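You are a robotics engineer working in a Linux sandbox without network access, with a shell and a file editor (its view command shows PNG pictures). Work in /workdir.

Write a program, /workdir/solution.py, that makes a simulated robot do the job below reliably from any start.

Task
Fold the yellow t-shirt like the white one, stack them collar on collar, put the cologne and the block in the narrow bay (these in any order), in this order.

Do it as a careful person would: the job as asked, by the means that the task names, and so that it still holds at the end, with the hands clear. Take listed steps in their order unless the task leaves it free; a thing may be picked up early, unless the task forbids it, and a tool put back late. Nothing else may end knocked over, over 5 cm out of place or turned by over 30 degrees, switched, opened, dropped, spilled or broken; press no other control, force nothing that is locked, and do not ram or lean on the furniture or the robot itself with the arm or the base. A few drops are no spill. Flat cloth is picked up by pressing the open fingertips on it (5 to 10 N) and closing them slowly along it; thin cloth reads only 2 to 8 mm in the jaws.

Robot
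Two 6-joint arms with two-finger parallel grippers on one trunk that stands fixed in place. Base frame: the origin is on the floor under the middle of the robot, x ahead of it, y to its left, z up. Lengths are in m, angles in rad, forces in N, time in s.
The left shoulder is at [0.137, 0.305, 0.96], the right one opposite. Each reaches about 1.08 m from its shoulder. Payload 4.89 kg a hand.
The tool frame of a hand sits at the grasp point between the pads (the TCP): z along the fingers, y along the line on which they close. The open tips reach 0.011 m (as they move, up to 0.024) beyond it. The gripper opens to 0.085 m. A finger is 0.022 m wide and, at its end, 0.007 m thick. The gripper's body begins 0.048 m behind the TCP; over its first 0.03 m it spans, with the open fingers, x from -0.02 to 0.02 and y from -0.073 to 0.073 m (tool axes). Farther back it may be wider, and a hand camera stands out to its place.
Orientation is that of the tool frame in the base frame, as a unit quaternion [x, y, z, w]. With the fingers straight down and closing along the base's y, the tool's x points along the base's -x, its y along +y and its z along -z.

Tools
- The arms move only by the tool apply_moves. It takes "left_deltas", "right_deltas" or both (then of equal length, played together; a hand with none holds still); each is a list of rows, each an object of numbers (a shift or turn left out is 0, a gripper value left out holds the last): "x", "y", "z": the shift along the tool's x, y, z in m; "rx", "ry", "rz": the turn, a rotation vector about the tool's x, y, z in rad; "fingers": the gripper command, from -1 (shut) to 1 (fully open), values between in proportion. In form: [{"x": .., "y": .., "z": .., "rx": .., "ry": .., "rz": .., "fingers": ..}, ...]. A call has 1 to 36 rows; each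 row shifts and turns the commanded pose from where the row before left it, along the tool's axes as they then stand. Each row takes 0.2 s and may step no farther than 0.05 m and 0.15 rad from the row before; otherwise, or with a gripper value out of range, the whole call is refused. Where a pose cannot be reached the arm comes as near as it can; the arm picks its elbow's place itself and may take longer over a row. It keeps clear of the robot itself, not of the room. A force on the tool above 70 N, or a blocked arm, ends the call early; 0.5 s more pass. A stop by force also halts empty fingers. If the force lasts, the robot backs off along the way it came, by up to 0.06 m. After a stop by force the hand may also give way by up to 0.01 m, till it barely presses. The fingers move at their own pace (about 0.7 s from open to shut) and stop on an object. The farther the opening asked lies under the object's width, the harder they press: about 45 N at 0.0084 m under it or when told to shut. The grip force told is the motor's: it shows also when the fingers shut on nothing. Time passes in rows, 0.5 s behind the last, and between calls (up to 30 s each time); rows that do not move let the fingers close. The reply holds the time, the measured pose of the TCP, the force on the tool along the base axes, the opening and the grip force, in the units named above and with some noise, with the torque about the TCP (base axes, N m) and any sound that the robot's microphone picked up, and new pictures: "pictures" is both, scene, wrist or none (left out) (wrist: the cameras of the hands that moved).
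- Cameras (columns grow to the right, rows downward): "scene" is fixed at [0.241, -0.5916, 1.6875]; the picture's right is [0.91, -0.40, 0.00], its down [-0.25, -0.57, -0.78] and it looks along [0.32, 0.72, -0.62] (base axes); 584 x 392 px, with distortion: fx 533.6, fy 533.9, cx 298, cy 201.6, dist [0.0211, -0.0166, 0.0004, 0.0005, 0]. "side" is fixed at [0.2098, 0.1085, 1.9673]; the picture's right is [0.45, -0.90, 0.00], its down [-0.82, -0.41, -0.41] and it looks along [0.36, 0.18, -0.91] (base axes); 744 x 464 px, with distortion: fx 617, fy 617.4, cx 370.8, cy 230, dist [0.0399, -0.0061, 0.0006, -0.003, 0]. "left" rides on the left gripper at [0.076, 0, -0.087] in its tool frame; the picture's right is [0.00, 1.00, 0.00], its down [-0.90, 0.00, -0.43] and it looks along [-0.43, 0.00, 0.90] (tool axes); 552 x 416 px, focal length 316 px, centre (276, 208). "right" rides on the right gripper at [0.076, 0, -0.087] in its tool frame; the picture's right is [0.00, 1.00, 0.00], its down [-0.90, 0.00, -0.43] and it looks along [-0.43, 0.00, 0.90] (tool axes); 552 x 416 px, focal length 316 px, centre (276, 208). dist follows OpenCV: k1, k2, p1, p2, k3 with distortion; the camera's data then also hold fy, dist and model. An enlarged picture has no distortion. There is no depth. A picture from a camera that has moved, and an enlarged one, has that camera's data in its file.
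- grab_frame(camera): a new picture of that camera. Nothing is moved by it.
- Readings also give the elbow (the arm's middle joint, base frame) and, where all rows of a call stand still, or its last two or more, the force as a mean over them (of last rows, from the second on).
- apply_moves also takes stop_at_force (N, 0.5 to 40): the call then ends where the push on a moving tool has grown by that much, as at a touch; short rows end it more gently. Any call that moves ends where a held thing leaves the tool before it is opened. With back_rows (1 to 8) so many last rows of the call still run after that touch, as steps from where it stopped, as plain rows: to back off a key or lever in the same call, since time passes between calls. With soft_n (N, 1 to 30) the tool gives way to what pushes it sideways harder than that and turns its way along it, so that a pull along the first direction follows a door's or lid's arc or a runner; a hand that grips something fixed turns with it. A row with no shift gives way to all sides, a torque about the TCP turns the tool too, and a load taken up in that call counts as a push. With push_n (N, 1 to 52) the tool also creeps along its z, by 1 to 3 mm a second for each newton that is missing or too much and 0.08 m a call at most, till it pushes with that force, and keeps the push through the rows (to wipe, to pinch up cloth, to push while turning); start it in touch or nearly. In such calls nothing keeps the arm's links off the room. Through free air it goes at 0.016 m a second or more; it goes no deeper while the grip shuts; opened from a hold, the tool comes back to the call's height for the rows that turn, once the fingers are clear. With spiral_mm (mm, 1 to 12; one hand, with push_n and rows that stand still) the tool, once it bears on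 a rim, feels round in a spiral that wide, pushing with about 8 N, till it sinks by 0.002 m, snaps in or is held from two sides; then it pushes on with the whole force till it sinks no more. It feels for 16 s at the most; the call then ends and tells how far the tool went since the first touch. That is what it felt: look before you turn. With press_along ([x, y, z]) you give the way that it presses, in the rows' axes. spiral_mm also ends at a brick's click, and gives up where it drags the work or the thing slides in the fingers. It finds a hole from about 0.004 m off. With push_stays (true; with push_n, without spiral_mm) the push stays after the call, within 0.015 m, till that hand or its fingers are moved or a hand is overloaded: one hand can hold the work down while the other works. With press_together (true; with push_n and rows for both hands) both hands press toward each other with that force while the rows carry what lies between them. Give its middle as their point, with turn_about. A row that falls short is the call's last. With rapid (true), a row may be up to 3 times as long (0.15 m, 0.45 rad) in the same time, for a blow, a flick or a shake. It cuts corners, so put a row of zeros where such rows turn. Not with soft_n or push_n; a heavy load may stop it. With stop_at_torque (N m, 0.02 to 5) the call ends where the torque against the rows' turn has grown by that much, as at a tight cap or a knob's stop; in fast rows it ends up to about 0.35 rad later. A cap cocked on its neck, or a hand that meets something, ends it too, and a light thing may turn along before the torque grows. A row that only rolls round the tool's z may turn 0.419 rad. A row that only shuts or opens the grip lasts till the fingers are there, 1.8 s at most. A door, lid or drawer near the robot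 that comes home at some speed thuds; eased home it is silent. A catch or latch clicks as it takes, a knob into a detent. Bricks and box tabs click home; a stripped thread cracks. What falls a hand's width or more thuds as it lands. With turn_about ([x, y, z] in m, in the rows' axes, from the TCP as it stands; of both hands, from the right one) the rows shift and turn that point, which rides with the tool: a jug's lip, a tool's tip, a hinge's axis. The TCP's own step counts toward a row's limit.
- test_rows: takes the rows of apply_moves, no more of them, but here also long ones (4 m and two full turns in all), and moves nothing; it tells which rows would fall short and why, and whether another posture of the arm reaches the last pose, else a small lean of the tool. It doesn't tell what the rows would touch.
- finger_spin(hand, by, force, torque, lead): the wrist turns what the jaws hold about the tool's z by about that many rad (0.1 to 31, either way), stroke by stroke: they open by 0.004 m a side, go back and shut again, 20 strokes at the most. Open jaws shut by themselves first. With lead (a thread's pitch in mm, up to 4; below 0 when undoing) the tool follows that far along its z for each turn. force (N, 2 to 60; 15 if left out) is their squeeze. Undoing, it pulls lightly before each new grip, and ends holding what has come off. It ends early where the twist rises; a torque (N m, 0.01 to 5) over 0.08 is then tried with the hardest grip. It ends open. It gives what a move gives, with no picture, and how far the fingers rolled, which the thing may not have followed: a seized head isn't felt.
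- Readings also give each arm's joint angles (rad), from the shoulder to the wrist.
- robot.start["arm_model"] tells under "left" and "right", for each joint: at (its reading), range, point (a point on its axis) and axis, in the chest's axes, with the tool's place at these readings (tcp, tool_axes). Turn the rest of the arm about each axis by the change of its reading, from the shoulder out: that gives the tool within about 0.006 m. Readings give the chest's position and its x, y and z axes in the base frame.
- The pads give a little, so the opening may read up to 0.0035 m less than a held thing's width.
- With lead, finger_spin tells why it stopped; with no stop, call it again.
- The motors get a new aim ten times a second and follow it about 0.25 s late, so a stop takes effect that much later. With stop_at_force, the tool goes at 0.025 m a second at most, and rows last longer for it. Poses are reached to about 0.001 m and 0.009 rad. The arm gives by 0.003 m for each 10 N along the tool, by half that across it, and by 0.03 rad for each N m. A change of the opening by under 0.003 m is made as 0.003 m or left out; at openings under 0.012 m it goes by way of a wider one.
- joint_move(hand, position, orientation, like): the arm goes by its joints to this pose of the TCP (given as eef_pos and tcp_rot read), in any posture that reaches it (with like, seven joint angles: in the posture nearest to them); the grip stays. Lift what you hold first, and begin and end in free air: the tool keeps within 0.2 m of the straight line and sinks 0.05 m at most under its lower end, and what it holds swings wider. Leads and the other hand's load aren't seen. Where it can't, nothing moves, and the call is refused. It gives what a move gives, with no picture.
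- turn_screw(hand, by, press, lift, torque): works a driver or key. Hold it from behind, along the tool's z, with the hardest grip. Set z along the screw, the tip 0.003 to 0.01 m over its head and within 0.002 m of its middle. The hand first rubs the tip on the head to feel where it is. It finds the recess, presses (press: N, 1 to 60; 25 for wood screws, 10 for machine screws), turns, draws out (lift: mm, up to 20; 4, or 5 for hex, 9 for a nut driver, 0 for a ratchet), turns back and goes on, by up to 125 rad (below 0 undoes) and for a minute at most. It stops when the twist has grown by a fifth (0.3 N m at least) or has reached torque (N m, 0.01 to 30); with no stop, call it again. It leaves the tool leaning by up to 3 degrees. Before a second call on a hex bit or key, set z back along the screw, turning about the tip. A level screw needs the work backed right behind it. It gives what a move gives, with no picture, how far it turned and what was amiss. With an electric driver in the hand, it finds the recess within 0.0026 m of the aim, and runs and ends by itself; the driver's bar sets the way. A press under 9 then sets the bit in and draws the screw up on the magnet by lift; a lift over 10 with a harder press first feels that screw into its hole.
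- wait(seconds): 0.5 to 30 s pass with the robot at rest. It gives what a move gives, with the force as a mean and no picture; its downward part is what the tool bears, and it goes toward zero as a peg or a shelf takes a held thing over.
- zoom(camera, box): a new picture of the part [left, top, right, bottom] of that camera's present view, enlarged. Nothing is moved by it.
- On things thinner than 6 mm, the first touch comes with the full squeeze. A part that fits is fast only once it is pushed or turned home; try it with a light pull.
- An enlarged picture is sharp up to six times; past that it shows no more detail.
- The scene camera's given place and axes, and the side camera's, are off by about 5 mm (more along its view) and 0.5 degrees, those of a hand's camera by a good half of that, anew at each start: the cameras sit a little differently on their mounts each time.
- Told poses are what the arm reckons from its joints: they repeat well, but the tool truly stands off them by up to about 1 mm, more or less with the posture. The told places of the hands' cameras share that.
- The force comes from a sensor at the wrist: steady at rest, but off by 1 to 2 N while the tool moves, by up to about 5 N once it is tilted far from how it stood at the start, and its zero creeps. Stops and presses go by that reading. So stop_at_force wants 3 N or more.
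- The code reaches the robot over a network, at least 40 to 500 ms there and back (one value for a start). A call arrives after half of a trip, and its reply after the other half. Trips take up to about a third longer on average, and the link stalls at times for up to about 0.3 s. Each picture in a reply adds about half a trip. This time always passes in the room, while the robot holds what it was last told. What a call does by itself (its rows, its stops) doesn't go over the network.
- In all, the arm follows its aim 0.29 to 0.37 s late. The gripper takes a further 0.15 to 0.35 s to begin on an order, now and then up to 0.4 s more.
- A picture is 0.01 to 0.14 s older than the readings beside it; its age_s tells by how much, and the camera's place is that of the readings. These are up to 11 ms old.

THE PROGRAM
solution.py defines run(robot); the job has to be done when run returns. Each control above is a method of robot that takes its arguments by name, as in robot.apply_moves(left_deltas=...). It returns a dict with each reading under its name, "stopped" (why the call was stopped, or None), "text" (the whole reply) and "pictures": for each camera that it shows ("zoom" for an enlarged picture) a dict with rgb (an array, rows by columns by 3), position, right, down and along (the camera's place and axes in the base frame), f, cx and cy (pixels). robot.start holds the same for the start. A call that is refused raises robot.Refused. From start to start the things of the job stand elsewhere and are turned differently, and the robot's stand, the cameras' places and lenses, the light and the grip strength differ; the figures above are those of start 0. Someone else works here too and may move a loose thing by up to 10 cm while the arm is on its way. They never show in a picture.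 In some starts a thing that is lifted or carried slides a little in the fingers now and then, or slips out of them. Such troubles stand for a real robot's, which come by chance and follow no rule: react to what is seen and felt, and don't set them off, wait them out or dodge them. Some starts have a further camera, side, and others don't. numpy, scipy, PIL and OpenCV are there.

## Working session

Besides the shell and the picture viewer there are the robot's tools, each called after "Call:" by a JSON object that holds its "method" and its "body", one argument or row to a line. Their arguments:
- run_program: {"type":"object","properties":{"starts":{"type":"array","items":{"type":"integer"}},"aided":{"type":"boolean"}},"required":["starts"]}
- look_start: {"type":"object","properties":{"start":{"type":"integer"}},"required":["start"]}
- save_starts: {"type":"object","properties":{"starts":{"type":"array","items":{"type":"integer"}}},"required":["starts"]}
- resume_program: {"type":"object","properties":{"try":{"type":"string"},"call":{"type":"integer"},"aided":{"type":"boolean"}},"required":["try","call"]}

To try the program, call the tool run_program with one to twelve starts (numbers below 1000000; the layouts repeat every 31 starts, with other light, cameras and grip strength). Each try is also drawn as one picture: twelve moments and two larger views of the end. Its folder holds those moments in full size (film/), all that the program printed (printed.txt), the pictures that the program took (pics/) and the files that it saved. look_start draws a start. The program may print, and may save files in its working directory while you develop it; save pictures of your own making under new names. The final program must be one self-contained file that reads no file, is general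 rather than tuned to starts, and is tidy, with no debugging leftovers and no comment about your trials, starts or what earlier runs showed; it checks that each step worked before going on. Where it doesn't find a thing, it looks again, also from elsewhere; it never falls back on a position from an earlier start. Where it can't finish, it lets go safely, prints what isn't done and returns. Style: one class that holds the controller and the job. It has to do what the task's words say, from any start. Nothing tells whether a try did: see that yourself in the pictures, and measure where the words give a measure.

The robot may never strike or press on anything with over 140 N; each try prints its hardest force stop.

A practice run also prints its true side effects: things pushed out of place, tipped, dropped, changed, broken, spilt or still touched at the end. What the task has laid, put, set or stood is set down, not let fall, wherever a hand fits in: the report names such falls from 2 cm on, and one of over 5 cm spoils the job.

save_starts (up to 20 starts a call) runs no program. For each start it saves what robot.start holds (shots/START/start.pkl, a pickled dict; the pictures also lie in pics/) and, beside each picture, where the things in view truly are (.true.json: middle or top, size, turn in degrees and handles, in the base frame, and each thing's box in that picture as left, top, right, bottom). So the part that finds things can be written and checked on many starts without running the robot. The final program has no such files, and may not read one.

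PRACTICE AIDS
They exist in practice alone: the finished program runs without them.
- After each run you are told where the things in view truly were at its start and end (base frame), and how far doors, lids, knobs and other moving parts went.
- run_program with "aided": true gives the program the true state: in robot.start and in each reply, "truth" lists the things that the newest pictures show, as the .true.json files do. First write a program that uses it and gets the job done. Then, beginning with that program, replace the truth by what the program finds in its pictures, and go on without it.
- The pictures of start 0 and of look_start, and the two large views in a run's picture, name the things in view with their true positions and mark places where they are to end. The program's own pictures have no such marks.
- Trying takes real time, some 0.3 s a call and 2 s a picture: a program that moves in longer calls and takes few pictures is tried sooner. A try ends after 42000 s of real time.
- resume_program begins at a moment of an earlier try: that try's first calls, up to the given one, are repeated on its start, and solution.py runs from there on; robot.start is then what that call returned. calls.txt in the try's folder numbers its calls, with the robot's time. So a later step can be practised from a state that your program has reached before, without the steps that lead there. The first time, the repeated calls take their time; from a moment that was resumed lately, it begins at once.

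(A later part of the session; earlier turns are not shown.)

```bash
cd /workdir; cat src/e_open.py src/f_fold.py; cat dev/devjob.py dev/e10.py dev/mk.sh dev/lib.py
```

```text
    # ---------------------------------------------------------------- opening the shirt out

    def share_out(self, places, directions, strictness=0.3):
        """Which hand takes which of two places: (place for each hand, pose for each hand or None if out of reach)."""
        plans = []
        for order in ((0, 1), (1, 0)):
            mine, poses, costs = {hand: places[i] for hand, i in zip(HANDS, order)}, {}, {}
            for hand, i in 2 * list(zip(HANDS, order)):
                others = {other: pose for other, pose in poses.items() if other != hand and np.isfinite(costs[other])}
                costs[hand], poses[hand] = self.pinch_pose(hand, places[i], directions[i], strictness=strictness, beside=others)
            cost = sum(min(costs[hand], 3 + 10 * max(self.distance(hand, mine[hand]) - 1.0, 0)) for hand in HANDS)
            cost -= 1.5 * unit(mine['left'] - mine['right']) @ unit(self.arms['left']['base'] - self.arms['right']['base'])[:2]
            good = np.isfinite(sum(costs.values())) and self.arm_gap(poses) > -0.005
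            plans.append((cost + 2 * (not good), mine, poses if good else None))
        return min(plans, key=lambda plan: plan[0])[1:]

    def hang_by(self, view, places, directions, hold, flip=None, thickness=0.008, strictness=0.3):
        """Spread the shirt from two places, or first bring them within reach; true if it was spread."""
        mine, poses = self.share_out(places, directions, strictness)
        if poses is None:
            self.bring_within_reach(view, mine)
            return False
        side = np.sign(left_of(sum(places) / 2 - self.shirt_at) @ (mine['left'] - mine['right']))
        return self.spread(poses, hold, 1 if flip is None else int(-side if flip else side), thickness)

    def shake_out(self, view):
        """Hang the shirt by two far-apart corners, stitched ones if they show, and lay it down."""
        corners = self.corners(view)
        pair = max(((a, b) for i, a in enumerate(corners) for b in corners[:i]),
                   key=lambda pair: length(pair[0]['point'] - pair[1]['point']) + sum(3 * min(c['stitch'], 0.085) for c in pair))
        self.note('hanging the shirt by two corners')
        return self.hang_by(view, [c['point'] + 0.022 * c['inward'] for c in pair], [c['edge'] for c in pair], CORNER_HOLD, thickness=0.016)

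    def edge_grip(self, view, point, inset=0.013):
        """A place just inside the outline next to a point, and the outline's direction there."""
        i = length(view['outline'] - point).argmin()
        return view['outline'][i] + inset * view['inward'][i], left_of(view['inward'][i])

    def face_up(self, view):
        """Whether the print on the shirt's front shows."""
        return (self.coloured(view['rgb'], 'orange') & morph(view['mask'], cv2.MORPH_ERODE, 4)).sum() > 120

    def hang_by_shoulders(self, view, fit, across=0.15):
        """Hang the shirt by its shoulders and lay it on its front."""
        along = np.interp(across, PATTERN[6:3:-1, 1], PATTERN[6:3:-1, 0])
        grips = [self.edge_grip(view, fit['origin'] + np.array([along, side * across]) @ fit['axes']) for side in (1, -1)]
        self.note('hanging the shirt by its shoulders')
        return self.hang_by(view, *zip(*grips), SHOULDER_HOLD, flip=self.face_up(view))

    # ---------------------------------------------------------------- folding

    def edge_at(self, view, fit, across, top):
        """How far along the shirt its top edge or its hem lies at a distance from the middle."""
        inside = (view['outline'] - fit['origin']) @ fit['axes'].T
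        along = inside[abs(inside[:, 1] - across) < 0.004, 0]
        return along.max() if top else along.min()

    def fold_first_side(self, view, fit):
        """Hang the shirt by one of its fold lines, so that this side falls to the back, and lay it on its front."""
        options = []
        for side in (1, -1):
            places = [fit['origin'] + np.array([self.edge_at(view, fit, side * CREASE, top) + inset, side * CREASE]) @ fit['axes']
                      for top, inset in ((False, 0.014), (True, -0.016))]
            poses = self.share_out(places, [fit['axes'][1]] * 2, 0.6)[1]
            options.append((fit['in_place']['shoulder', side] + fit['in_place']['hem', side] + (poses is not None), side, places))
        self.note('folding the first side')
        return self.hang_by(view, max(options)[2], [fit['axes'][1]] * 2, CREASE_HOLD, flip=True, strictness=0.6)

    def turn_over(self, poses, goals, heights, levels, thickness=0.012, trail=0.7):
        """Pinch the cloth and carry it over to goals on an arch; true if it was held all the way."""
        if not self.pinch(poses, thickness):
            self.release(poses)
            return False
        paths, way = {}, unit(sum(goals[hand] - poses[hand][:2] for hand in poses))
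        for hand in poses:
            start = self.shifted(self.now(hand), opening=0.0)
            end = self.trailing(hand, np.array([*goals[hand], self.z + levels[hand], *start[3:]]), way, trail)
            paths[hand] = [self.shifted(start + (1 - np.cos(angle)) / 2 * (end - start), [0, 0, heights[hand] * np.sin(angle)])
                           for angle in np.linspace(0, np.pi, 7)[1:]]
        held = not self.move(paths, speed=0.18) and all(self.holds_cloth(hand) for hand in poses)
        self.slip_off(poses, way)
        return held

    def fold_second_side(self, view, fit, side):
        """Turn the other side in by its hem corner and its sleeve."""
        inside = (view['outline'] - fit['origin']) @ fit['axes'].T
        corner = (side * inside[abs(inside[:, 0] - self.edge_at(view, fit, side * 0.12, False) - 0.02) < 0.004, 1]).max() - 0.012
        grips = np.array([(self.edge_at(view, fit, side * 0.12, False) + 0.016, corner),
                          (self.edge_at(view, fit, side * 0.165, True) - 0.03, 0.165)])
        ends = np.column_stack([grips[:, 0], 2 * CREASE - grips[:, 1] + 0.022])
        places, goals = (fit['origin'] + points * [1, side] @ fit['axes'] for points in (grips, ends))
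        mine, poses = self.share_out(places, [fit['axes'][1]] * 2, 0.6)
        which = {hand: length(places - mine[hand]).argmin() for hand in HANDS}
        self.note('folding the second side')
        return self.turn_over(poses, {hand: goals[i] for hand, i in which.items()},
                              {hand: (0.028, 0.05)[i] for hand, i in which.items()},
                              {hand: (0.012, 0.016)[i] for hand, i in which.items()})


import time, pickle, traceback
np.set_printoptions(precision=3, suppress=True, linewidth=200)
class Counted:
    def __init__(s,r): s.r=r; s.n=0; s.start=r.start; s.Refused=r.Refused
    def __getattr__(s,k):
        f=getattr(s.r,k)
        def g(**a): s.n+=1; return f(**a)
        return g
class Dev(Job):
    def __init__(s, robot):
        s.t0=time.time(); s.truth={}; s.n=0; Job.__init__(s, Counted(robot)); s.read(robot.start)
    def read(s, reply):
        t=reply.get('truth')
        if t:
            for o in (t['things'] if isinstance(t,dict) else t): s.truth[o['name']]=o
        if reply.get('stopped') and 'as much as was asked' not in reply['stopped']: s.note('STOP '+reply['stopped'][:110])
        if 'left_eef_pos' in reply and len(reply['text'].split('clock:')[0])>3 and not reply.get('stopped'): s.note('TEXT '+reply['text'].split('clock:')[0][:150])
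        return Job.read(s, reply)
    def note(s, text):
        with open('log.txt','a') as f: f.write('%5.0f|%4.0f %s\n'%(s.state['clock'],time.time()-s.t0,text))
    def move(s, paths, **kw):
        r=Job.move(s, paths, **kw)
        if not r:
            for h in paths:
                e=length(s.now(h)[:3]-paths[h][-1][:3])
                if e>0.012: s.note('  off by %.3f %s at %s'%(e,h,paths[h][-1]))
        return r
    def pinch(s, poses, *a, **k):
        r=Job.pinch(s, poses, *a, **k); s.note('  pinch '+' '.join('%s z%.0f t%.1f w%.0f F%.0f'%(h[0],1000*(s.now(h)[2]-s.z),length(s.now(h)[4:6]),1000*s.width(h),s.state[h+'_force'][2]) for h in poses)); return r
    def see_shirt(s):
        v=Job.see_shirt(s); s.n+=1; y=s.truth.get('yellow t-shirt')
        pickle.dump(dict(centre=v['grid'].mean((0,1)),rgb=np.clip(v['rgb'],0,255).astype(np.uint8),mask=np.packbits(v['mask']),truth=y,table=s.table,tray=s.tray,pile=s.pile,bay=s.bay,gains=s.gains,call=s.robot.n,things=s.things,z=s.z,clock=s.state['clock']),open('see%02d.pkl'%s.n,'wb'))
        s.note('  see%02d area %.4f %s call %d'%(s.n,v['area'],(y['lies_open'],y['top_z']) if y else '',s.robot.n)); return v
    def report(s):
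        T=s.truth
        for n,t in s.things.items():
            if n in T: print('   ',n,t['place'],'err',t['place']-T[n]['centre'][:2],'tilt',T[n]['tilt'])
        if 'narrow bay' in T: print('    bay err',s.bay['centre']-T['narrow bay']['top'][:2],s.bay['size'],'pile err',s.pile['centre']-T['folded white t-shirt']['centre'][:2],s.pile['size'],'%.1f'%(np.degrees(angle_of(s.pile['along']))-T['narrow bay']['yaw']),'table',s.table['corner'],s.table['size'])
    def restore(s, f):
        d=pickle.load(open('/workdir/runs/'+f+'.pkl','rb'))
        for k in('table','tray','pile','bay','things','z','gains'): setattr(s,k,d[k])
        n=d['rgb'].shape[0]; grid=s.grid(d['centre'],n*MAP_STEP+1e-6,MAP_STEP); mask=np.unpackbits(d['mask'])[:n*n].reshape(n,n)>0
        s.shirt_at=grid[mask].mean(0); s.robot.n=d['call']; s.n=int(f[-2:]); s.shirt_top=0.04
        v=s.describe(grid,d['rgb'].astype(np.float32),mask); s.shirt_outline=v['outline'][::4]
        return v
def run(robot):
    j=Dev(robot); v=j.restore('014_start1/see04'); F=j.fit_pattern(v)
    j.fold_first_side(v,F); v=j.see_shirt()
#!/bin/bash
cd /workdir; cat dev/devjob.py dev/$1.py > dev/tail.py; dev/build.sh dev/tail.py
import glob,pickle,sys,time,json
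sys.path.insert(0,'/workdir/dev')
from sheet import sheet
from truth import truth
exec(''.join(open(f).read() for f in sorted(glob.glob('/workdir/src/[a-y]_*.py'))))
np.set_printoptions(precision=3,suppress=True,linewidth=220)
class Fake:
    def __init__(s,i): s.start=pickle.load(open(f'/workdir/shots/{i}/start.pkl','rb'))
def bgr(a): return np.clip(a,0,255).astype(np.uint8)[...,::-1].copy()
def poly(j,im,grid,pts,col,closed=True,t=1): cv2.polylines(im,[np.round(j.cell_of(grid,pts)).astype(np.int32)],closed,col,t)
def boxpts(b): return b['centre']+np.array([[1,1],[1,-1],[-1,-1],[-1,1]])*b['size']/2@np.array([b['along'],left_of(b['along'])])
def tablepts(t): return t['corner']+np.array([[0,0],[1,0],[1,1],[0,1]])*t['size']@t['axes']
def loadpic(f):
    d=json.load(open(f[:-4]+'.json')); p={k:(np.array(v) if isinstance(v,list) else v) for k,v in d.items()}
    p['rgb']=cv2.imread(f)[...,::-1].copy(); h,w=p['rgb'].shape[:2]; fr=np.ones((h,w),bool)
    if f.endswith(('left.png','right.png')): fr[255:,:175]=False; fr[255:,385:]=False
    p['free']=fr; return p
def loadsee(f):
    d=pickle.load(open(f,'rb')); n=d['rgb'].shape[0]; grid=Job.grid(d['centre'],n*MAP_STEP+1e-6,MAP_STEP); mask=np.unpackbits(d['mask'])[:n*n].reshape(n,n)>0
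    o=max(cv2.findContours(mask.astype(np.uint8),cv2.RETR_EXTERNAL,cv2.CHAIN_APPROX_NONE)[0],key=len)
    v=dict(grid=grid,rgb=d['rgb'].astype(np.float32),mask=mask,outline=Job.place_of(grid,o[:,0]),area=mask.sum()*1e-6)
    import re; j=Job(Fake(int(re.search(r'start(\d+)',f).group(1))%31))
    for k in('table','tray','pile','things','z'): setattr(j,k,d[k])
    v=j.describe(grid,v['rgb'],mask); j.shirt_at=grid[mask].mean(0); j.shirt_outline=v['outline'][::8]
    return j,v,d
def cropsee(j,v,im,size=0.6,out=None):
    c=j.cell_of(v['grid'],(v['outline'].min(0)+v['outline'].max(0))/2); n=int(size*1000); r=cv2.getRectSubPix(im,(n,n),(float(c[0]),float(c[1])))
    return cv2.resize(r,(out,out),interpolation=cv2.INTER_AREA) if out else r
```

```bash
cd /workdir; cat src/b_see.py
```

```text
    # ---------------------------------------------------------------- pictures

    @staticmethod
    def project(picture, points):
        """Pixel places of points in the base frame."""
        offset = np.asarray(points, float) - picture['position']
        depth = np.maximum(offset @ picture['along'], 1e-3)
        x, y = offset @ picture['right'] / depth, offset @ picture['down'] / depth
        if picture.get('dist') is not None:
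            k1, k2, p1, p2, k3 = picture['dist']
            r2 = np.minimum(x * x + y * y, 1.0)
            gain = 1 + k1 * r2 + k2 * r2 ** 2 + k3 * r2 ** 3
            x, y = (x * gain + 2 * p1 * x * y + p2 * (r2 + 2 * x * x),
                    y * gain + p1 * (r2 + 2 * y * y) + 2 * p2 * x * y)
        pixels = np.stack([picture['cx'] + picture['f'] * x, picture['cy'] + picture.get('fy', picture['f']) * y], -1)
        return np.clip(pixels, -1e4, 1e4)

    @staticmethod
    def ray(picture, pixels):
        pixels = np.asarray(pixels, float)
        x, y = (pixels[..., 0] - picture['cx']) / picture['f'], (pixels[..., 1] - picture['cy']) / picture['f']
        return unit(x[..., None] * picture['right'] + y[..., None] * picture['down'] + picture['along'])

    def unproject(self, picture, pixels, z):
        """Where the rays through pixels meet the level z."""
        ray = self.ray(picture, pixels)
        return (picture['position'] + ray * ((z - picture['position'][2]) / np.minimum(ray[..., 2:], -0.05)))[..., :2]

    def prepare(self, picture, camera):
        """Add to a picture the mask of the pixels that the robot does not hide."""
        picture = dict(picture)
        hidden = np.zeros(picture['rgb'].shape[:2], np.uint8)
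        for hand in HANDS:
            pose = self.now(hand)
            tcp, turn = self.frame(pose)
            gap = self.width(hand) / 2
            for side in (-1, 1):
                box = [[x, side * y, z] for x, z, ys in ((0.014, 0.026 - 0.15 * gap, (gap - 0.003, gap + 0.012)),
                                                         (0.022, -0.02, (gap - 0.006, gap + 0.03)),
                                                         (0.024, -0.06, (0.0, 0.075)))
                       for y in ys for x in (x, -x)]
                pixels = self.project(picture, tcp + np.array(box) @ turn.T)
                cv2.fillConvexPoly(hidden, cv2.convexHull(pixels.astype(np.int32)), 1)
            if hand != camera:
                for point in self.body(hand, pose):
                    depth = (point - picture['position']) @ picture['along']
                    if depth > 0.1:
                        centre = tuple(int(v) for v in self.project(picture, point))
                        cv2.circle(hidden, centre, int(picture['f'] * 0.08 / depth), 1, -1)
        picture['free'] = ~morph(hidden, cv2.MORPH_DILATE, max(1, picture['f'] / 70))
        return self.balanced(picture, camera)

    def balanced(self, picture, camera):
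        """The picture with its colour cast taken out, so that the table is grey."""
        if self.table:
            grid = self.grid(self.table['corner'] + self.table['size'] / 2 @ self.table['axes'], 1.4, 0.01)
            rgb, valid = self.rectify(picture, grid, self.z)
            bare = valid & (self.table_margin(grid) > 0.02) & (np.ptp(rgb, axis=-1) < 0.25 * rgb.max(-1))
            if self.tray:
                bare &= self.outside(self.tray, grid) > 0.02
            if bare.sum() > 150:
                grey = np.median(rgb[bare], 0)
                self.gains[camera] = grey.mean() / grey
        return dict(picture, rgb=picture['rgb'].astype(np.float32) * np.float32(self.gains.get(camera, 1.0)))

    def snap(self, camera):
        return self.prepare(self.read(self.robot.grab_frame(camera=camera))['pictures'][camera], camera)

    @staticmethod
    def grid(centre, size, step):
        """Table places of the cells of a square map; seen from above, x runs along its columns."""
        ticks = (np.arange(int(size / step)) + 0.5) * step - size / 2
        return np.stack(np.meshgrid(centre[0] + ticks, centre[1] - ticks), -1)

    @staticmethod
    def place_of(grid, cells):
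        step = grid[0, 1, 0] - grid[0, 0, 0]
        return grid[0, 0] + np.asarray(cells, float) * [step, -step]

    @staticmethod
    def cell_of(grid, places):
        step = grid[0, 1, 0] - grid[0, 0, 0]
        return (np.asarray(places) - grid[0, 0]) / [step, -step]

    def rectify(self, picture, grid, z):
        """The picture as a map of the level z, and where it is valid."""
        pixels = self.project(picture, at_height(grid, z)).astype(np.float32)
        colour = cv2.remap(picture['rgb'], pixels, None, cv2.INTER_CUBIC, borderMode=cv2.BORDER_REPLICATE)
        return colour.astype(np.float32), cv2.remap(picture['free'].astype(np.uint8), pixels, None, cv2.INTER_NEAREST) > 0

    @staticmethod
    def coloured(rgb, colour):
        """Mask of the pixels of one of the job's colours."""
        r, g, b = np.moveaxis(cv2.GaussianBlur(rgb.astype(np.float32), (0, 0), 0.8) + 4, -1, 0)
        if colour == 'yellow':
            return (b < 0.56 * r) & (b < 0.62 * g) & (g > 0.66 * r) & (g < 1.04 * r) & (r > 40)
        if colour == 'red':
            return (g < 0.62 * r) & (b < 0.64 * r) & (b > 0.68 * g) & (r > 45)
        if colour == 'orange':
            return (g < 0.64 * r) & (b < 0.5 * r) & (r > 60)
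        if colour == 'teal':
            return (r < 0.78 * g) & (b > 0.82 * g) & (b < 1.25 * g) & (g < 135)
        return (r < 0.77 * b) & (g < 0.92 * b) & (g > 0.68 * b)

    def blob(self, picture, colour):
        """Pixel at the middle of the largest patch of a colour, or None."""
        patch = largest(morph(self.coloured(picture['rgb'], colour) & picture['free'], cv2.MORPH_OPEN, 2))
        return np.argwhere(patch).mean(0)[::-1] if patch.sum() > 250 else None

    def view_pose(self, hand, target, height, yaw=None):
        """A reachable pose from which the hand camera looks at a table place as steeply as it can."""
        bearing = self.bearing(hand, target)
        options = np.array([(back, tilt, h) for back in np.arange(-0.04, 0.5, 0.02)
                            for tilt in np.arange(-0.3, 1.1, 0.05) for h in height * np.array([1.0, 0.9, 0.8])])
        back, tilt, h = options.T
        off_axis = np.arctan2(back, h) - tilt - 0.445
        facing = bearing if yaw is None else yaw
        poses = np.zeros((len(options), 7))
        poses[:, 3], poses[:, 4:6], poses[:, 6] = facing, tilt[:, None] * heading(facing), OPEN
        tcp, turn = self.frame(poses)
        poses[:, :3] = at_height(target - back[:, None] * heading(facing), self.z + h) - tcp - turn @ CAMERA
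        cost = abs(np.arctan2(back, h)) + 4 * abs(off_axis + 0.16) + 1.5 * (1 - h / height)
        cost[~self.feasible(hand, poses, 0.02) | (self.distance(hand, poses) < 0.3)] = np.inf
        if not np.isfinite(cost.min()):
            raise Failed('no place to look from')
        return poses[cost.argmin()]

    def nearer_hand(self, point):
        return min(HANDS, key=lambda hand: self.distance(hand, point))

    def look(self, target, height=0.5, hand=None):
        hand = hand or self.nearer_hand(target)
        self.travel({hand: self.view_pose(hand, np.asarray(target), height)})
        return self.snap(hand)

    # ---------------------------------------------------------------- the table and what stands on it

    def on_table(self, points):
        """Coordinates along the table's front edge and from there to the wall."""
        return (np.asarray(points) - self.table['corner']) @ self.table['axes'].T

    def table_margin(self, points):
        inside = self.on_table(points)
        return np.minimum(inside, self.table['size'] - inside).min(-1)

    def fit_table(self, pictures, heap):
        """The rectangle round the heap that best holds the table's colour."""
        step = 0.005
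        grid = self.grid(heap, 2.4, step)
        votes, weights = np.zeros(grid.shape[:2]), np.full(grid.shape[:2], 1e-3)
        ring = abs(length(grid - heap) - 0.19) < 0.06
        for picture in pictures:
            rgb, valid = self.rectify(picture, grid, self.z)
            wanted = np.any([self.coloured(rgb, c) for c in ('yellow', 'teal')], 0)
            logs = np.log(cv2.GaussianBlur(rgb, (0, 0), 1.0) + 4)
            tint, light = logs[..., 0] + logs[..., 1] - 2 * logs[..., 2], logs.mean(-1)
            sample = valid & ~morph(wanted, cv2.MORPH_DILATE, 3) & (ring if (ring & valid).sum() > 800 else True)
            sample &= tint < np.percentile(tint[sample], 30) + 0.06
            like = (abs(tint - np.median(tint[sample])) < 0.11) & (abs(light - np.median(light[sample])) < 0.4)
            weight = valid * (picture['f'] / length(at_height(grid, self.z) - picture['position']) / 500) ** 2
            weight = weight * (4.0 if picture.get('dist') is None else 1.0)
            votes += weight * np.where(like | wanted, 1.0, -1.0)
            weights += weight
        score = (votes / weights - 0.15 * (weights < 2e-3)).astype(np.float32)
        middle = len(score) // 2

        def best_box(angle):
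            spin = cv2.getRotationMatrix2D((middle - 0.5, middle - 0.5), -np.degrees(angle), 1)
            turned = cv2.warpAffine(score, spin, score.shape, borderValue=-0.15)
            top, bottom, left, right = middle - 20, middle + 20, middle - 20, middle + 20
            for _ in range(3):
                line = turned[top:bottom].sum(0)
                left, right = middle - 1 - np.cumsum(line[middle - 1::-1]).argmax(), middle + 1 + np.cumsum(line[middle:]).argmax()
                line = turned[:, left:right].sum(1)
                top, bottom = middle - 1 - np.cumsum(line[middle - 1::-1]).argmax(), middle + 1 + np.cumsum(line[middle:]).argmax()
            return turned[top:bottom, left:right].sum(), angle, (left, right, top, bottom)

        angle = max(best_box(a) for a in np.radians(np.arange(-45, 45, 3)))[1]
        _, angle, (left, right, top, bottom) = max(best_box(a) for a in angle + np.radians(np.arange(-2, 2.1, 0.25)))
        axes = np.array([heading(angle), left_of(heading(angle))])
        size = np.array([right - left, bottom - top]) * step
        centre = heap + np.array([(left + right) / 2 - middle, middle - (top + bottom) / 2]) * step @ axes
        if size[1] > size[0]:
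            axes, size = axes[::-1], size[::-1]
        back = axes[1] * np.sign(axes[1] @ centre)
        axes = np.array([-left_of(back), back])
        self.table = dict(corner=centre - size / 2 @ axes, axes=axes, size=size)

    def fit_rectangle(self, grid, mask):
        """Centre, long direction and (length, width) of the smallest rectangle round a mask."""
        corners = self.place_of(grid, cv2.boxPoints(cv2.minAreaRect(np.argwhere(mask)[:, ::-1].astype(np.float32))))
        sides = sorted([corners[1] - corners[0], corners[2] - corners[1]], key=length, reverse=True)
        return dict(centre=corners.mean(0), along=unit(sides[0]), size=length(np.array(sides)))

    @staticmethod
    def within(box, points):
        """Coordinates of points along and across a rectangle, from its centre."""
        return (np.asarray(points) - box['centre']) @ np.array([box['along'], left_of(box['along'])]).T

    def outside(self, box, points):
        """Distance of points from a rectangle, negative within it."""
        over = abs(self.within(box, points)) - box['size'] / 2
        return length(np.maximum(over, 0)) + np.minimum(over.max(-1), 0)

    def fit_tray(self, picture, near):
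        """Find the tray and its narrow bay; false if the picture does not show all of it."""
        grid = self.grid(near, 0.8, 0.001)
        rgb, valid = self.rectify(picture, grid, self.z + TRAY_HEIGHT)
        teal = largest(morph(self.coloured(rgb, 'teal') & valid, cv2.MORPH_OPEN, 4))
        if teal.sum() < 15000:
            return False
        tray = self.fit_rectangle(grid, teal)
        inner = self.outside(tray, grid) < 0
        if (inner & ~valid).sum() > 0.06 * inner.sum() or abs(tray['size'][0] / tray['size'][1] - 1.47) > 0.12:
            self.tray = self.tray or tray
            return False
        along, across = np.moveaxis(self.within(tray, grid), -1, 0)
        if along[teal].mean() > 0:
            tray['along'], along = -tray['along'], -along
        strip = teal & (abs(across) < 0.4 * tray['size'][1])
        ticks = np.round((along[strip] + tray['size'][0] / 2) * 1000).astype(int).clip(0)
        profile = np.bincount(ticks, rgb[strip].sum(-1)) / np.maximum(np.bincount(ticks), 1)
        ridge = ndimage.gaussian_filter1d(profile, 1) - ndimage.median_filter(profile, 15)
        divider = (60 + ridge[60:100].argmax()) / 1000
        self.tray = tray
        self.bay = dict(centre=tray['centre'] + tray['along'] * (divider - tray['size'][0]) / 2,
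                        along=left_of(tray['along']), size=np.array([tray['size'][1] - 0.006, divider - 0.004]))
        return True

    def fit_pile(self, picture):
        """Find the folded white shirt in the tray; its direction 'along' points to its collar."""
        grid = self.grid(self.tray['centre'], 0.5, 0.001)
        rgb, valid = self.rectify(picture, grid, self.z + PILE_HEIGHT)
        inner = (self.outside(self.tray, grid) < -0.008) & valid
        bright = inner & (rgb[..., 0] > 0.88 * rgb[..., 1]) & (rgb[..., 0] > 0.55 * np.percentile(rgb[inner][:, 0], 90))
        shirt = ndimage.binary_fill_holes(largest(morph(bright, cv2.MORPH_OPEN, 3)))
        if shirt.sum() < 20000:
            return False
        pile = self.fit_rectangle(grid, shirt)
        along = self.within(pile, grid[shirt])[:, 0]
        rim = pile['size'][0] / 2 - 0.02
        if (along > rim).sum() > (along < -rim).sum():
            pile['along'] = -pile['along']
        self.pile = pile
        return True

    def silhouette(self, picture, place, rings, count=16, yaw=0.0):
        """Outline in a picture of an upright solid, given by its rings (radius, height)."""
        rim = heading(yaw + (np.arange(count) + 0.5) * 2 * np.pi / count)
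        points = np.concatenate([at_height(place + radius * rim, height) for radius, height in rings])
        return cv2.convexHull(self.project(picture, points).astype(np.float32))

    def fit_block(self, picture, pixels, z):
        """(quality, place, yaw) of the cube whose outline best matches red pixels."""
        hull = cv2.convexHull(pixels.astype(np.float32))
        radius = (BLOCK_SIDE - 0.002) / 2 ** 0.5

        def mismatch(v):
            model = self.silhouette(picture, v[:2], [(radius, z + 0.001), (radius, z + BLOCK_SIDE)], 4, v[2])
            common = cv2.intersectConvexConvex(hull, model)[0]
            return 1 - common / (cv2.contourArea(hull) + cv2.contourArea(model) - common)

        middle, fits = self.unproject(picture, pixels.mean(0), z + 0.028), []
        for start in at_height(np.tile(middle, (3, 1)), [0.0, 0.52, 1.05]):
            simplex = start + np.vstack([np.zeros(3), np.diag([0.006, 0.006, 0.25])])
            fits.append(optimize.minimize(mismatch, start, method='Nelder-Mead',
                                          options=dict(initial_simplex=simplex, xatol=3e-3, fatol=2e-3)))
        fit = min(fits, key=lambda fit: fit.fun)
        return 1 - fit.fun, fit.x[:2], fit.x[2]

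    def fit_cologne(self, picture, pixels, z):
        """(quality, place, 0) of the standing bottle that best explains blue pixels; the label may hide its side."""
        body = [(BOTTLE_RADIUS, z + 0.056), (BOTTLE_RADIUS - 0.004, z + 0.065), (CAP_RADIUS, z + 0.068)]
        parts = [([(BOTTLE_RADIUS, z + 0.002)] + body, 0.4), (body, 1.0),
                 ([(CAP_RADIUS, z + 0.068), (CAP_RADIUS, z + BOTTLE_HEIGHT)], -1.0)]
        place = self.unproject(picture, pixels.mean(0), z + 0.05)
        for _ in range(3):
            anchor = self.project(picture, at_height(place, z + 0.06))
            half = int(0.075 * picture['f'] / length(at_height(place, z + 0.06) - picture['position']))
            origin = np.round(anchor) - half
            weights = np.full((2 * half + 1,) * 2, -1.0, np.float32)
            for rings, weight in parts:
                outline = self.silhouette(picture, place, rings) - origin
                cv2.fillConvexPoly(weights, np.round(outline * 16).astype(np.int32), weight, shift=4)
            blue = np.zeros_like(weights)
            inside = (pixels - origin)[(abs(pixels - origin - half) <= half).all(1)].astype(int)
            blue[inside[:, 1], inside[:, 0]] = 1
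            score = cv2.GaussianBlur(cv2.filter2D(blue, -1, weights + 1, borderType=cv2.BORDER_CONSTANT), (0, 0), 1.0)
            shift = np.array(np.unravel_index(score.argmax(), score.shape))[::-1] - half
            place = self.unproject(picture, anchor + shift, z + 0.06)
        return min(1.3 * blue[weights == 1].mean(), 1) * blue[weights > 0].sum() / len(pixels), place, 0.0

    def fit_thing(self, name, picture, in_bay=False):
        """Best match of the block or the cologne in a picture: (quality, place, yaw); the quality is 0 to 1."""
        z = self.z + in_bay * TRAY_FLOOR
        mask = self.coloured(picture['rgb'], 'red' if name == 'block' else 'blue') & picture['free']
        scale = picture['f'] / (picture['position'][2] - z)
        mask = morph(mask, cv2.MORPH_OPEN, scale * 0.0008)
        count, labels = cv2.connectedComponents(morph(mask, cv2.MORPH_DILATE, scale * 0.012).astype(np.uint8))
        labels[~mask] = 0
        sizes = np.bincount(labels.ravel(), minlength=count)[1:]
        best = (0.0, None, 0.0)
        for label in 1 + np.argsort(-sizes)[:6]:
            pixels = np.argwhere(labels == label)[:, ::-1]
            if not (0.008 * scale) ** 2 < len(pixels) < (0.1 * scale) ** 2:
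                continue
            fit = (self.fit_block if name == 'block' else self.fit_cologne)(picture, pixels, z)
            on_table = self.table_margin(fit[1]) > -0.01 and self.outside(self.tray, fit[1]) > 0
            if self.outside(self.bay, fit[1]) < 0 if in_bay else on_table:
                best = max(best, fit, key=lambda fit: fit[0])
        return best
```

```bash
cd /workdir; cat src/c_things.py; cat dev/strip.py dev/rows.py dev/t_room.py dev/t_geo.py dev/show.py; ls runs | tr '\n' ' '
```

```text
    # ---------------------------------------------------------------- survey

    def survey(self):
        """Find the table, its height, the tray and the loose things."""
        pictures = [self.prepare(picture, camera) for camera, picture in self.state['pictures'].items()]
        heap = self.unproject(*self.search('yellow', pictures), self.z + 0.025)
        tray = self.unproject(*self.search('teal', pictures), self.z + 0.015)
        views = {self.nearer_hand(heap): heap}
        self.travel({hand: self.view_pose(hand, views[hand], 0.5) if hand in views else self.home(hand)
                     for hand in HANDS}, 0.26)
        close = self.snap(self.nearer_hand(heap))
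        pixel = self.blob(close, 'yellow')
        if pixel is None:
            raise Failed('the yellow t-shirt is not where it seemed to be')
        self.shirt_at = self.unproject(close, pixel, self.z + 0.025)
        pictures += [close, self.look(tray, 0.45), self.snap('scene')]
        self.fit_table(pictures, self.shirt_at)
        self.fit_tray(pictures[-2], tray)
        self.feel_table(pictures[-3:-1])
        self.find_tray(tray, pictures[-2])
        far_end = self.shirt_at + 0.25 * unit(self.shirt_at - self.tray['centre'])
        pictures.append(self.look(far_end, 0.5))
        self.fit_table(pictures, self.shirt_at)
        for name in ('cologne', 'block'):
            self.find_thing(name, [pictures[-1], self.balanced(close, None)])

    def search(self, colour, pictures):
        """A picture that shows a colour and the pixel; the hands look around if the fixed cameras do not."""
        for picture in pictures:
            if picture.get('dist') is not None and self.blob(picture, colour) is not None:
                return picture, self.blob(picture, colour)
        for bearing in (0.0, 0.5, -0.5):
            for hand in HANDS:
                picture = self.look(self.arms[hand]['base'][:2] + 0.75 * heading(bearing), 0.5, hand)
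                if self.blob(picture, colour) is not None:
                    return picture, self.blob(picture, colour)
        raise Failed('nothing %s in sight' % colour)

    def feel_table(self, pictures):
        """Take the table's height by touching a bare place of it."""
        grid = self.grid(self.shirt_at, 1.2, 0.005)
        bare = np.zeros(grid.shape[:2], bool)
        for picture in pictures:
            rgb, valid = self.rectify(picture, grid, self.z)
            plain = np.ptp(rgb, axis=-1) < 0.2 * rgb.max(-1)
            bare |= morph(valid & plain & (self.table_margin(grid) > 0), cv2.MORPH_ERODE, 8)
        room = ndimage.distance_transform_edt(bare) * 0.005 + 0.04
        if self.tray:
            room = np.minimum(room, self.outside(self.tray, grid))
        reach = np.minimum(*(self.distance(hand, grid) for hand in HANDS))
        worth = np.where(bare & (self.on_table(grid)[..., 1] < self.table['size'][1] - 0.2), np.minimum(room, 0.12), -1)
        spot = grid[np.unravel_index((worth - np.maximum(reach - 0.85, 0) - 0.01 * reach).argmax(), worth.shape)]
        hand = self.nearer_hand(spot)
        above = self.pose(hand, at_height(spot, self.z + 0.12), self.bearing(hand, spot), opening=0.0)
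        self.travel({hand: self.within_reach(hand, above)})
        if not self.touch_down([hand], 0.24):
            raise Failed('the table was not felt')
        self.z = self.now(hand)[2] + 0.0003 * self.state[hand + '_force'][2]
        self.note('the table is %.3f m high' % self.z)

    def find_tray(self, near, picture=None):
        """Measure tray, bay and white shirt, looking again from other places until a picture shows them well."""
        for height, shift in ((0.45, 0.0), (0.52, 0.0), (0.5, 0.08), (0.5, -0.08), (0.42, 0.0)):
            picture = picture or self.look(near + shift * self.table['axes'][1], height)
            if self.fit_tray(picture, near) and self.fit_pile(picture):
                return
            near, picture = self.tray['centre'] if self.tray else near, None
        raise Failed('the tray with the white t-shirt was not found')

    def find_thing(self, name, pictures=()):
        """Locate the block or the cologne on the table, looking along all of it if need be."""
        places = [self.things[name]['place']] if name in self.things else []
        places += [self.table['corner'] + self.table['size'] * [u, v] @ self.table['axes']
                   for v in (0.35, 0.7) for u in (0.6, 0.85, 0.35, 0.1)]
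        pictures = list(pictures)
        while pictures or places:
            quality, place, yaw = self.fit_thing(name, pictures.pop(0) if pictures else self.look(places.pop(0), 0.45))
            if quality > 0.6:
                self.things[name] = dict(place=place, yaw=yaw)
                return
        raise Failed('the %s was not found standing on the table' % name)

    # ---------------------------------------------------------------- the cologne and the block

    def clearance(self, poses, ignore=None):
        """Least distance of fingers, knuckles and camera from the tray and the loose things."""
        tcp, turn = self.frame(poses)
        gap = poses[..., 6, None, None] / 2
        fixed = np.array([[x, side * y, z] for side in (-1, 1) for x in (-1, 1) for x, y, z in (
            (0.011 * x, 0.008, 0.022), (0.011 * x, 0.016, -0.012), (0.02 * x, 0.034, -0.05))]
            + [CAMERA + [0.02, y, 0.015] for y in (-0.025, 0.025)] + [[0.045, 0, -0.15], [0.045, 0, -0.22]])
        spread = np.sign(fixed[:, 1:2]) * (np.arange(len(fixed)) < 12)[:, None] * [0, 1, 0]
        points = tcp[..., None, :] + np.einsum('...ij,...kj->...ki', turn, fixed + gap * spread)
        height = points[..., 2] - self.z
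        gaps = [np.maximum(self.outside(self.tray, points[..., :2]), height - TRAY_HEIGHT)] if ignore != 'tray' else []
        for name, thing in self.things.items():
            if name != ignore:
                top = BLOCK_SIDE if name == 'block' else BOTTLE_HEIGHT
                gaps.append(np.maximum(length(points[..., :2] - thing['place']) - 0.028, height - top))
        return np.min(gaps, axis=(0, -1)) if gaps else np.ones(poses.shape[:-1])

    def upright_poses(self, hand, place, z, yaws, tilts, opening):
        """All combinations of yaws and tilts at one place."""
        yaws, tilts = np.meshgrid(self.bearing(hand, place) + wrap(yaws - self.bearing(hand, place)), tilts, indexing='ij')
        poses = np.zeros(yaws.shape + (7,))
        poses[..., :3], poses[..., 3], poses[..., 6] = at_height(place, z), yaws, opening
        poses[..., 4:6] = tilts[..., None] * heading(yaws)
        return poses

    def plan_carry(self, name, hand, goal, in_bay=False):
        """Grip and set-down poses with the same tilt, so that the thing stays upright; (cost, grip, set-down)."""
        thing, tilts = self.things[name], np.arange(0.0, 0.66, 0.05)
        any_yaw = np.radians(np.arange(0, 360, 10))
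        z, size = (0.011, BLOCK_SIDE) if name == 'block' else (0.03, 2 * BOTTLE_RADIUS)
        grips = self.upright_poses(hand, thing['place'], self.z + z,
                                   thing['yaw'] + np.arange(4) * np.pi / 2 if name == 'block' else any_yaw, tilts, size + 0.026)
        downs = self.upright_poses(hand, goal, self.z + z + in_bay * TRAY_FLOOR,
                                   angle_of(self.tray['along']) + any_yaw, tilts, size + 0.012)

        def cost(poses, room):
            lifted = poses + np.eye(7)[2] * 0.06
            good = self.feasible(hand, poses) & self.feasible(hand, lifted) & (room > 0.003)
            turn = abs(poses[..., 3] - self.bearing(hand, poses))
            return np.where(good, 0.08 * turn + 25 * np.maximum(0.025 - room, 0), np.inf)

        pick = cost(grips, self.clearance(grips, name)) + tilts
        if self.shirt_outline is not None and not in_bay:
            tips = grips[..., None, :2] + left_of(heading(grips[..., None, 3])) * (size / 2 + 0.018) * [[1], [-1]]
            pick += 25 * np.maximum(0.025 - length(tips[..., None, :] - self.shirt_outline).min((-1, -2)), 0)
        if in_bay:
            others = {other: thing for other, thing in self.things.items() if other != name}
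            self.things, known = others, self.things
            put = cost(downs, self.clearance(downs, 'tray'))
            self.things = known
            askew = abs(heading(downs[..., 3]) @ self.bay['along'])
            put += np.where(askew < 0.55, askew, np.inf)
        else:
            put = cost(downs, self.clearance(downs, name))
        tilt = (pick.min(0) + put.min(0)).argmin()
        return (pick[:, tilt].min() + put[:, tilt].min(),
                grips[pick[:, tilt].argmin(), tilt], downs[put[:, tilt].argmin(), tilt])

    def carry(self, name, goal, in_bay=False):
        """Pick up the block or the cologne and stand it at the goal; false if the grip failed or was lost."""
        size = BLOCK_SIDE if name == 'block' else 2 * BOTTLE_RADIUS
        for _ in range(4):
            (cost, grip, down), hand = min(((self.plan_carry(name, h, goal, in_bay), h) for h in HANDS),
                                           key=lambda plan: plan[0][0])
            if not np.isfinite(cost):
                raise Failed('no hand can take the %s there' % name)
            above = self.shifted(grip, z=self.z + (0.1 if name == 'block' else 0.125), opening=OPEN)
            self.travel({hand: self.within_reach(hand, above)})
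            fit, before = self.fit_thing(name, self.snap(hand)), self.things[name]['place']
            if fit[0] < 0.6:
                self.find_thing(name)
                continue
            self.things[name] = dict(place=fit[1], yaw=fit[2])
            if length(fit[1] - before) < 0.015:
                break
        else:
            return False
        cost, grip, down = self.plan_carry(name, hand, goal, in_bay)
        if not np.isfinite(cost):
            return False
        self.move({hand: [self.within_reach(hand, self.shifted(grip, z=above[2] - 0.02))]})
        if self.move({hand: [self.shifted(grip, [0, 0, 0.05]), grip]}, stop_at_force=8):
            self.let_go(hand, grip[6])
            return False
        self.move({hand: [self.shifted(grip, opening=size - 0.012)]}, rest=4)
        self.move({hand: [self.shifted(grip, [0, 0, 0.02], opening=size - 0.012)]})
        if not size - 0.008 < self.width(hand) < size + 0.005:
            self.touch_down([hand], 0.02)
            self.let_go(hand, grip[6])
            return False
        way = self.carry_route(name, hand, grip, down)
        self.move({hand: [self.shifted(pose, opening=size - 0.012) for pose in way]}, speed=0.15)
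        held = self.width(hand) > size - 0.01
        if held:
            self.move({hand: [self.shifted(down, [0, 0, -0.008], opening=size - 0.012)]}, speed=0.05, stop_at_force=4)
            held = self.width(hand) > size - 0.01
        self.things[name] = dict(place=self.now(hand)[:2], yaw=self.things[name]['yaw'] + down[3] - grip[3])
        self.let_go(hand, down[6])
        return held

    def carry_route(self, name, hand, grip, down):
        """Poses for a carried thing: low over the bare table, higher over what lies in the way."""
        poses = np.linspace(grip, down, int(length(down[:2] - grip[:2]) / 0.03) + 2)
        poses[:, 4:6] = length(grip[4:6]) * heading(poses[:, 3])
        places, rise = poses[:, :2], np.full(len(poses), 0.02)
        rise[self.outside(self.tray, places) < 0.06] = TRAY_HEIGHT + 0.025
        if self.shirt_outline is not None:
            rise[length(places[:, None] - self.shirt_outline).min(1) < 0.075] = self.shirt_top + 0.02
        for other, thing in self.things.items():
            if other != name:
                top = (BLOCK_SIDE if other == 'block' else BOTTLE_HEIGHT) + 0.02
                rise = np.where(length(places - thing['place']) < 0.085, np.maximum(rise, top), rise)
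        poses[:, 2] = grip[2] + ndimage.maximum_filter1d(rise, 3)
        return [*poses, self.shifted(down, [0, 0, 0.022])]

    def let_go(self, hand, opening):
        """Open the jaws, then lift the hand clear."""
        pose = self.shifted(self.now(hand), opening=opening)
        self.move({hand: [pose]}, rest=3)
        self.move({hand: [self.shifted(pose, [0, 0, 0.04]), self.within_reach(hand, self.shifted(pose, z=self.z + 0.15))]})

    def clear_work_area(self):
        """Park the cologne and the block where neither the shirt nor the hands will touch them."""
        busy = [self.shirt_outline[::4], np.linspace(self.shirt_at, self.pile['centre'], 6)]
        for side in (1, -1):
            plan = self.plan_lay(HEM_HOLD, side, things=False)
            busy += [plan['cover']] + [point + back * unit(self.arms[hand]['base'][:2] - point) for back in (0.1, 0.2)
                                       for hand in HANDS for point in [np.array(plan[hand])]]
        busy = np.concatenate(busy)
        spots = self.grid(self.shirt_at, 2.0, 0.02).reshape(-1, 2)
        spots = spots[(self.table_margin(spots) > 0.045) & (self.outside(self.tray, spots) > 0.055)]
        reach = {hand: self.distance(hand, spots) for hand in HANDS}
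        fetchable = np.any([(reach[h] < 0.97) & (reach[h] > 0.35) for h in HANDS
                            if self.distance(h, self.bay['centre']) < 0.95], 0)
        room = np.minimum(length(spots[:, None] - busy).min(1), 0.2)
        for name in sorted(self.things, key=lambda n: length(self.things[n]['place'] - self.shirt_at), reverse=True):
            for _ in range(4):
                place = self.things[name]['place']
                other, = (thing['place'] for n, thing in self.things.items() if n != name)
                worth = np.where(fetchable & (length(spots - other) > 0.11), room - 0.06 * length(spots - place), -1)
                ready = min(self.plan_carry(name, hand, self.bay['centre'], True)[0] for hand in HANDS) < np.inf
                if ready and length(place - busy).min() > min(0.15, room[worth.argmax()] - 0.025):
                    break
                goal = next((spots[i] for i in np.argsort(-worth)[:200]
                             if min(self.plan_carry(name, hand, spots[i])[0] for hand in HANDS) < 1.0), None)
                if goal is None:
                    break
                self.note('parking the %s' % name)
                if self.carry(name, goal):
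                    break
                self.find_thing(name)
from lib import *
import re
# usage: strip.py px cols size dir_or_files...
px,cols,size=int(sys.argv[1]),int(sys.argv[2]),float(sys.argv[3]); ims=[];labs=[]
for a in sys.argv[4:]:
    for f in sorted(glob.glob('/workdir/runs/'+a+('.pkl' if '/' in a else '/see*.pkl'))):
        j,v,d=loadsee(f); im=bgr(v['rgb']*190/np.median(v['rgb'][v['mask']][:,0])); y=d['truth']
        for pts,col in d.get('marks',[]): poly(j,im,v['grid'],np.array(pts),col,False,1)
        ims.append(cropsee(j,v,im,size,px)); labs.append(re.sub(r'.*runs/|start|see|.pkl','',f)+(' %.2f %.0f'%(y['lies_open'],1000*(y['top_z']-.74)) if y else ''))
sheet(ims,'/workdir/view/a.png',cols,labels=labs)
from lib import *
import re
# usage: rows.py run first px starts...
run,first,px=sys.argv[1],int(sys.argv[2]),int(sys.argv[3]); R=[]
for s in sys.argv[4:]:
    row=[]
    for f in sorted(glob.glob(f'/workdir/runs/{run}_start{s}/see*.pkl'))[first-1:]:
        j,v,d=loadsee(f); im=bgr(v['rgb']*190/np.median(v['rgb'][v['mask']][:,0])); y=d['truth']
        for pts,col in d.get('marks',[]): poly(j,im,v['grid'],np.array(pts),col,False,2)
        im=cropsee(j,v,im,0.6,px); cv2.putText(im,'%s/%s %s'%(s,f[-6:-4],y['lies_open'] if y else ''),(3,14),0,.5,(255,0,0),1); row.append(im)
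    R.append(row)
n=max(map(len,R)); cv2.imwrite('/workdir/view/a.png',np.hstack([np.vstack(r+[np.zeros((px,px,3),np.uint8)]*(n-len(r))) for r in R]))
from lib import *
T=pickle.load(open('/workdir/dev/tables.pkl','rb'))
def setup(i):
    j=Job(Fake(i)); j.z=0.74; j.table=T[i]; t=truth(i); b=t['narrow bay']; d=heading(np.radians(b['yaw'])); c=np.array(b['top'][:2])
    j.tray=dict(centre=c+0.14*d,along=d,size=np.array([0.362,0.246])); j.pile=dict(centre=c+0.177*d,along=d,size=np.array([0.229,0.189]))
    j.bay=dict(centre=c,along=left_of(d),size=np.array([0.24,0.076])); return j,t
if __name__=='__main__':
  ims=[]
  for i in range(31):
    j,t=setup(i)
    uv=np.stack(np.meshgrid(np.arange(0.2,1.2,0.015),np.arange(-0.1,0.62,0.015)),-1).reshape(-1,2); M=j.table['corner']+uv@j.table['axes']
    g=j.grid([0.8,0],1.8,0.007); im=np.zeros(g.shape[:2]+(3,),np.uint8); poly(j,im,g,tablepts(j.table),(200,200,200)); poly(j,im,g,boxpts(j.tray),(200,200,0))
    out=[]
    for name,sep,trav,foot,col in(('hem',0.27,0.33,[(0.01,.15),(-.22,.15),(-.23,.2),(-.32,.24),(-.38,.07)],(0,255,255)),('slv',0.42,0.28,[(0.01,.23),(-.08,.2),(-.33,.15)],(0,100,255))):
        F=np.array(foot+[(a,-b) for a,b in foot[::-1]]); Fd=np.concatenate([np.linspace(a,b,4) for a,b in zip(F,np.roll(F,-1,0))])
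        res=[]
        for th in np.radians(np.arange(-180,180,10)):
            d=heading(th); A=np.array([d,left_of(d)]); P=M[:,None]+Fd@A
            room=np.minimum(j.table_margin(P).min(1),j.outside(j.tray,P).min(1)-0.01)
            for s in(1,-1):
                r=np.max([j.distance(h,M+k*s*sep/2*A[1]-b*d) for h,k in(('left',1),('right',-1)) for b in(0,trav)],0)
                far=np.minimum(j.distance('left',P),j.distance('right',P)).max(1)
                sl=np.minimum(np.minimum(room,1.04-r),1.04-far); k=sl.argmax(); res.append((sl[k],s,th,M[k],A))
        for s in(1,-1):
            b=max([r for r in res if r[1]==s],key=lambda r:r[0]); out.append('%s%+d %.3f@%4.0f'%(name,s,b[0],np.degrees(wrap(b[2]-angle_of(j.table['axes'][0])))))
            if s==1: poly(j,im,g,b[3]+F@b[4],col)
    print(i,' | '.join(out)); ims.append(im[:,30:220])
  sheet(ims,'/workdir/view/a.png',11)
from t_room import *
ims=[];labs=[]
for i in map(int,sys.argv[1:]):
    j,t=setup(i)
    g=j.grid([0.75,0.1],1.6,0.0035); im=np.full(g.shape[:2]+(3,),30,np.uint8)
    both=(j.distance('left',g)<1.05)&(j.distance('right',g)<1.05)&(j.table_margin(g)>0); im[both]=(70,70,70)
    poly(j,im,g,tablepts(j.table),(200,200,200)); poly(j,im,g,boxpts(j.tray),(200,200,0)); poly(j,im,g,boxpts(j.pile),(255,255,255))
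    for h in HANDS:
        for r in (0.9,1.05): poly(j,im,g,j.arms[h]['base'][:2]+r*heading(np.linspace(-1.6,1.6,60)),(0,120,0) if h=='left' else (0,0,150),False)
        cv2.circle(im,tuple(int(x) for x in j.cell_of(g,j.arms[h]['base'][:2])),5,(255,255,255),-1)
    out=[]
    for H,sd,col in((SHOULDER_HOLD,1,(0,255,255)),(SHOULDER_HOLD,-1,(255,0,255)),(CORNER_HOLD,None,(255,128,0))):
        if H is SHOULDER_HOLD: H=dict(H,span=0.27)
        p=j.plan_lay(H,sd); n=len(H['half'])*6; poly(j,im,g,p['cover'][:n],col); out.append('%.0f'%(1000*p['slack']))
    cv2.circle(im,tuple(int(x) for x in j.cell_of(g,t['yellow t-shirt']['centre'][:2])),4,(0,255,255),-1)
    ims.append(im[:,40:400]); labs.append('%d '%i+' '.join(out))
sheet(ims,'/workdir/view/a.png',4,labels=labs)
from lib import *
import re
size=float(sys.argv[1]); out=int(sys.argv[2]); cols=int(sys.argv[3]); ims=[];labs=[]
for f in sys.argv[4:]:
    j,v,d=loadsee(f); im=bgr(v['rgb']*190/np.median(v['rgb'][v['mask']][:,0]))
    if d['truth']:
        y=d['truth']
        k='own_corners'
        for n,c in enumerate(y[k]): cv2.circle(im,tuple(int(x) for x in j.cell_of(v['grid'],c[:2])),4,[(0,0,255),(255,0,255),(255,0,0),(255,255,0)][n],-1)
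    for r in j.stitched_edges(v): poly(j,im,v['grid'],v['outline'][r]-0.003*v['inward'][r],(0,200,0),False,2)
    for c in j.corners(v): q=tuple(int(x) for x in j.cell_of(v['grid'],c['point'])); cv2.circle(im,q,3,(0,0,0),-1); cv2.putText(im,'%d'%(1000*c['stitch']),(q[0]+4,q[1]),0,0.5,(0,0,200))
    t0=time.time(); F=j.fit_pattern(v); poly(j,im,v['grid'],F['origin']+np.concatenate([PATTERN,PATTERN[::-1]*[1,-1]])@F['axes'],(255,0,0))
    for pts,col in d.get('marks',[]): poly(j,im,v['grid'],np.array(pts),col,False,1)
    ims.append(cropsee(j,v,im,size,out)); labs.append(re.sub(r'.*runs/|start|see|.pkl','',f)+' %.3f s%.2f'%(v['area'],F['score']))
sheet(ims,'/workdir/view/a.png',cols,labels=labs)
003_start4 004_start4 005_start19 005_start23 005_start4 006_start4 007_start0 007_start10 007_start11 007_start13 007_start19 007_start2 007_start20 007_start22 007_start26 007_start29 007_start30 007_start4 008_start0 008_start11 008_start13 008_start19 008_start2 008_start20 008_start30 008_start4 009_start4 010_start4 010_start6 011_start4 012_start0 012_start1 012_start16 012_start2 012_start20 012_start4 012_start6 012_start9 013_start6 014_start0 014_start1 014_start12 014_start16 014_start19 014_start2 014_start20 014_start29 014_start4 014_start5 014_start6 014_start9 
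```

```bash
cd /workdir/dev; python rows.py 014 1 260 0 1 20 12 4 16; cp ../view/a.png ../view/b.png; python t_geo.py 0 1 2 4 6 9 11 12; cat ../runs/014_start1/log.txt
```

```text
   19|  17 the table is 0.740 m high
   27|  26   see01 area 0.0349 (0.24, 0.813) call 12
   27|  28 parking the cologne
   54|  53 parking the block
   82|  83   see02 area 0.0348 (0.24, 0.813) call 35
   82|  83 hanging the shirt by two corners
  100| 532   pinch l z5 t0.0 w9 F2 r z8 t0.5 w4 F4
  110| 852 the shirt hangs 0.38 m wide
  124|1043   see03 area 0.1034 (0.69, 0.774) call 49
  124|1043 score 0.34 up 0
  124|1043 hanging the shirt by its shoulders
  146|1398   pinch l z4 t0.0 w4 F3 r z8 t0.4 w2 F2
  151|1479 the shirt hangs 0.30 m wide
  168|1616   see04 area 0.1278 (0.86, 0.768) call 63
  168|1616 score 0.50 up 0
  168|1617 stretching the sleeves
  183|1756   pinch l z5 t0.0 w4 F2 r z3 t0.0 w3 F2
  187|1829 the sleeves span 0.49 m
  198|1891   see05 area 0.1180 (0.8, 0.771) call 77
  198|1891 variant 1
  198|1891 sleeve [0.291 0.203]
  211|2027   pinch l z3 t0.0 w4 F3
  215|2075   turned left: jaws 0 lean -0.00 -> -0.90
  220|2103   see06 area 0.0996 (0.67, 0.787) call 85
  220|2103 variant 3
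  220|2103 sleeve [ 0.264 -0.203]
  229|2185   pinch l z5 t0.0 w4 F2
  232|2298   turned left: jaws 0 lean -0.00 -> -0.90
  242|2410   see07 area 0.0834 (0.57, 0.788) call 96
```

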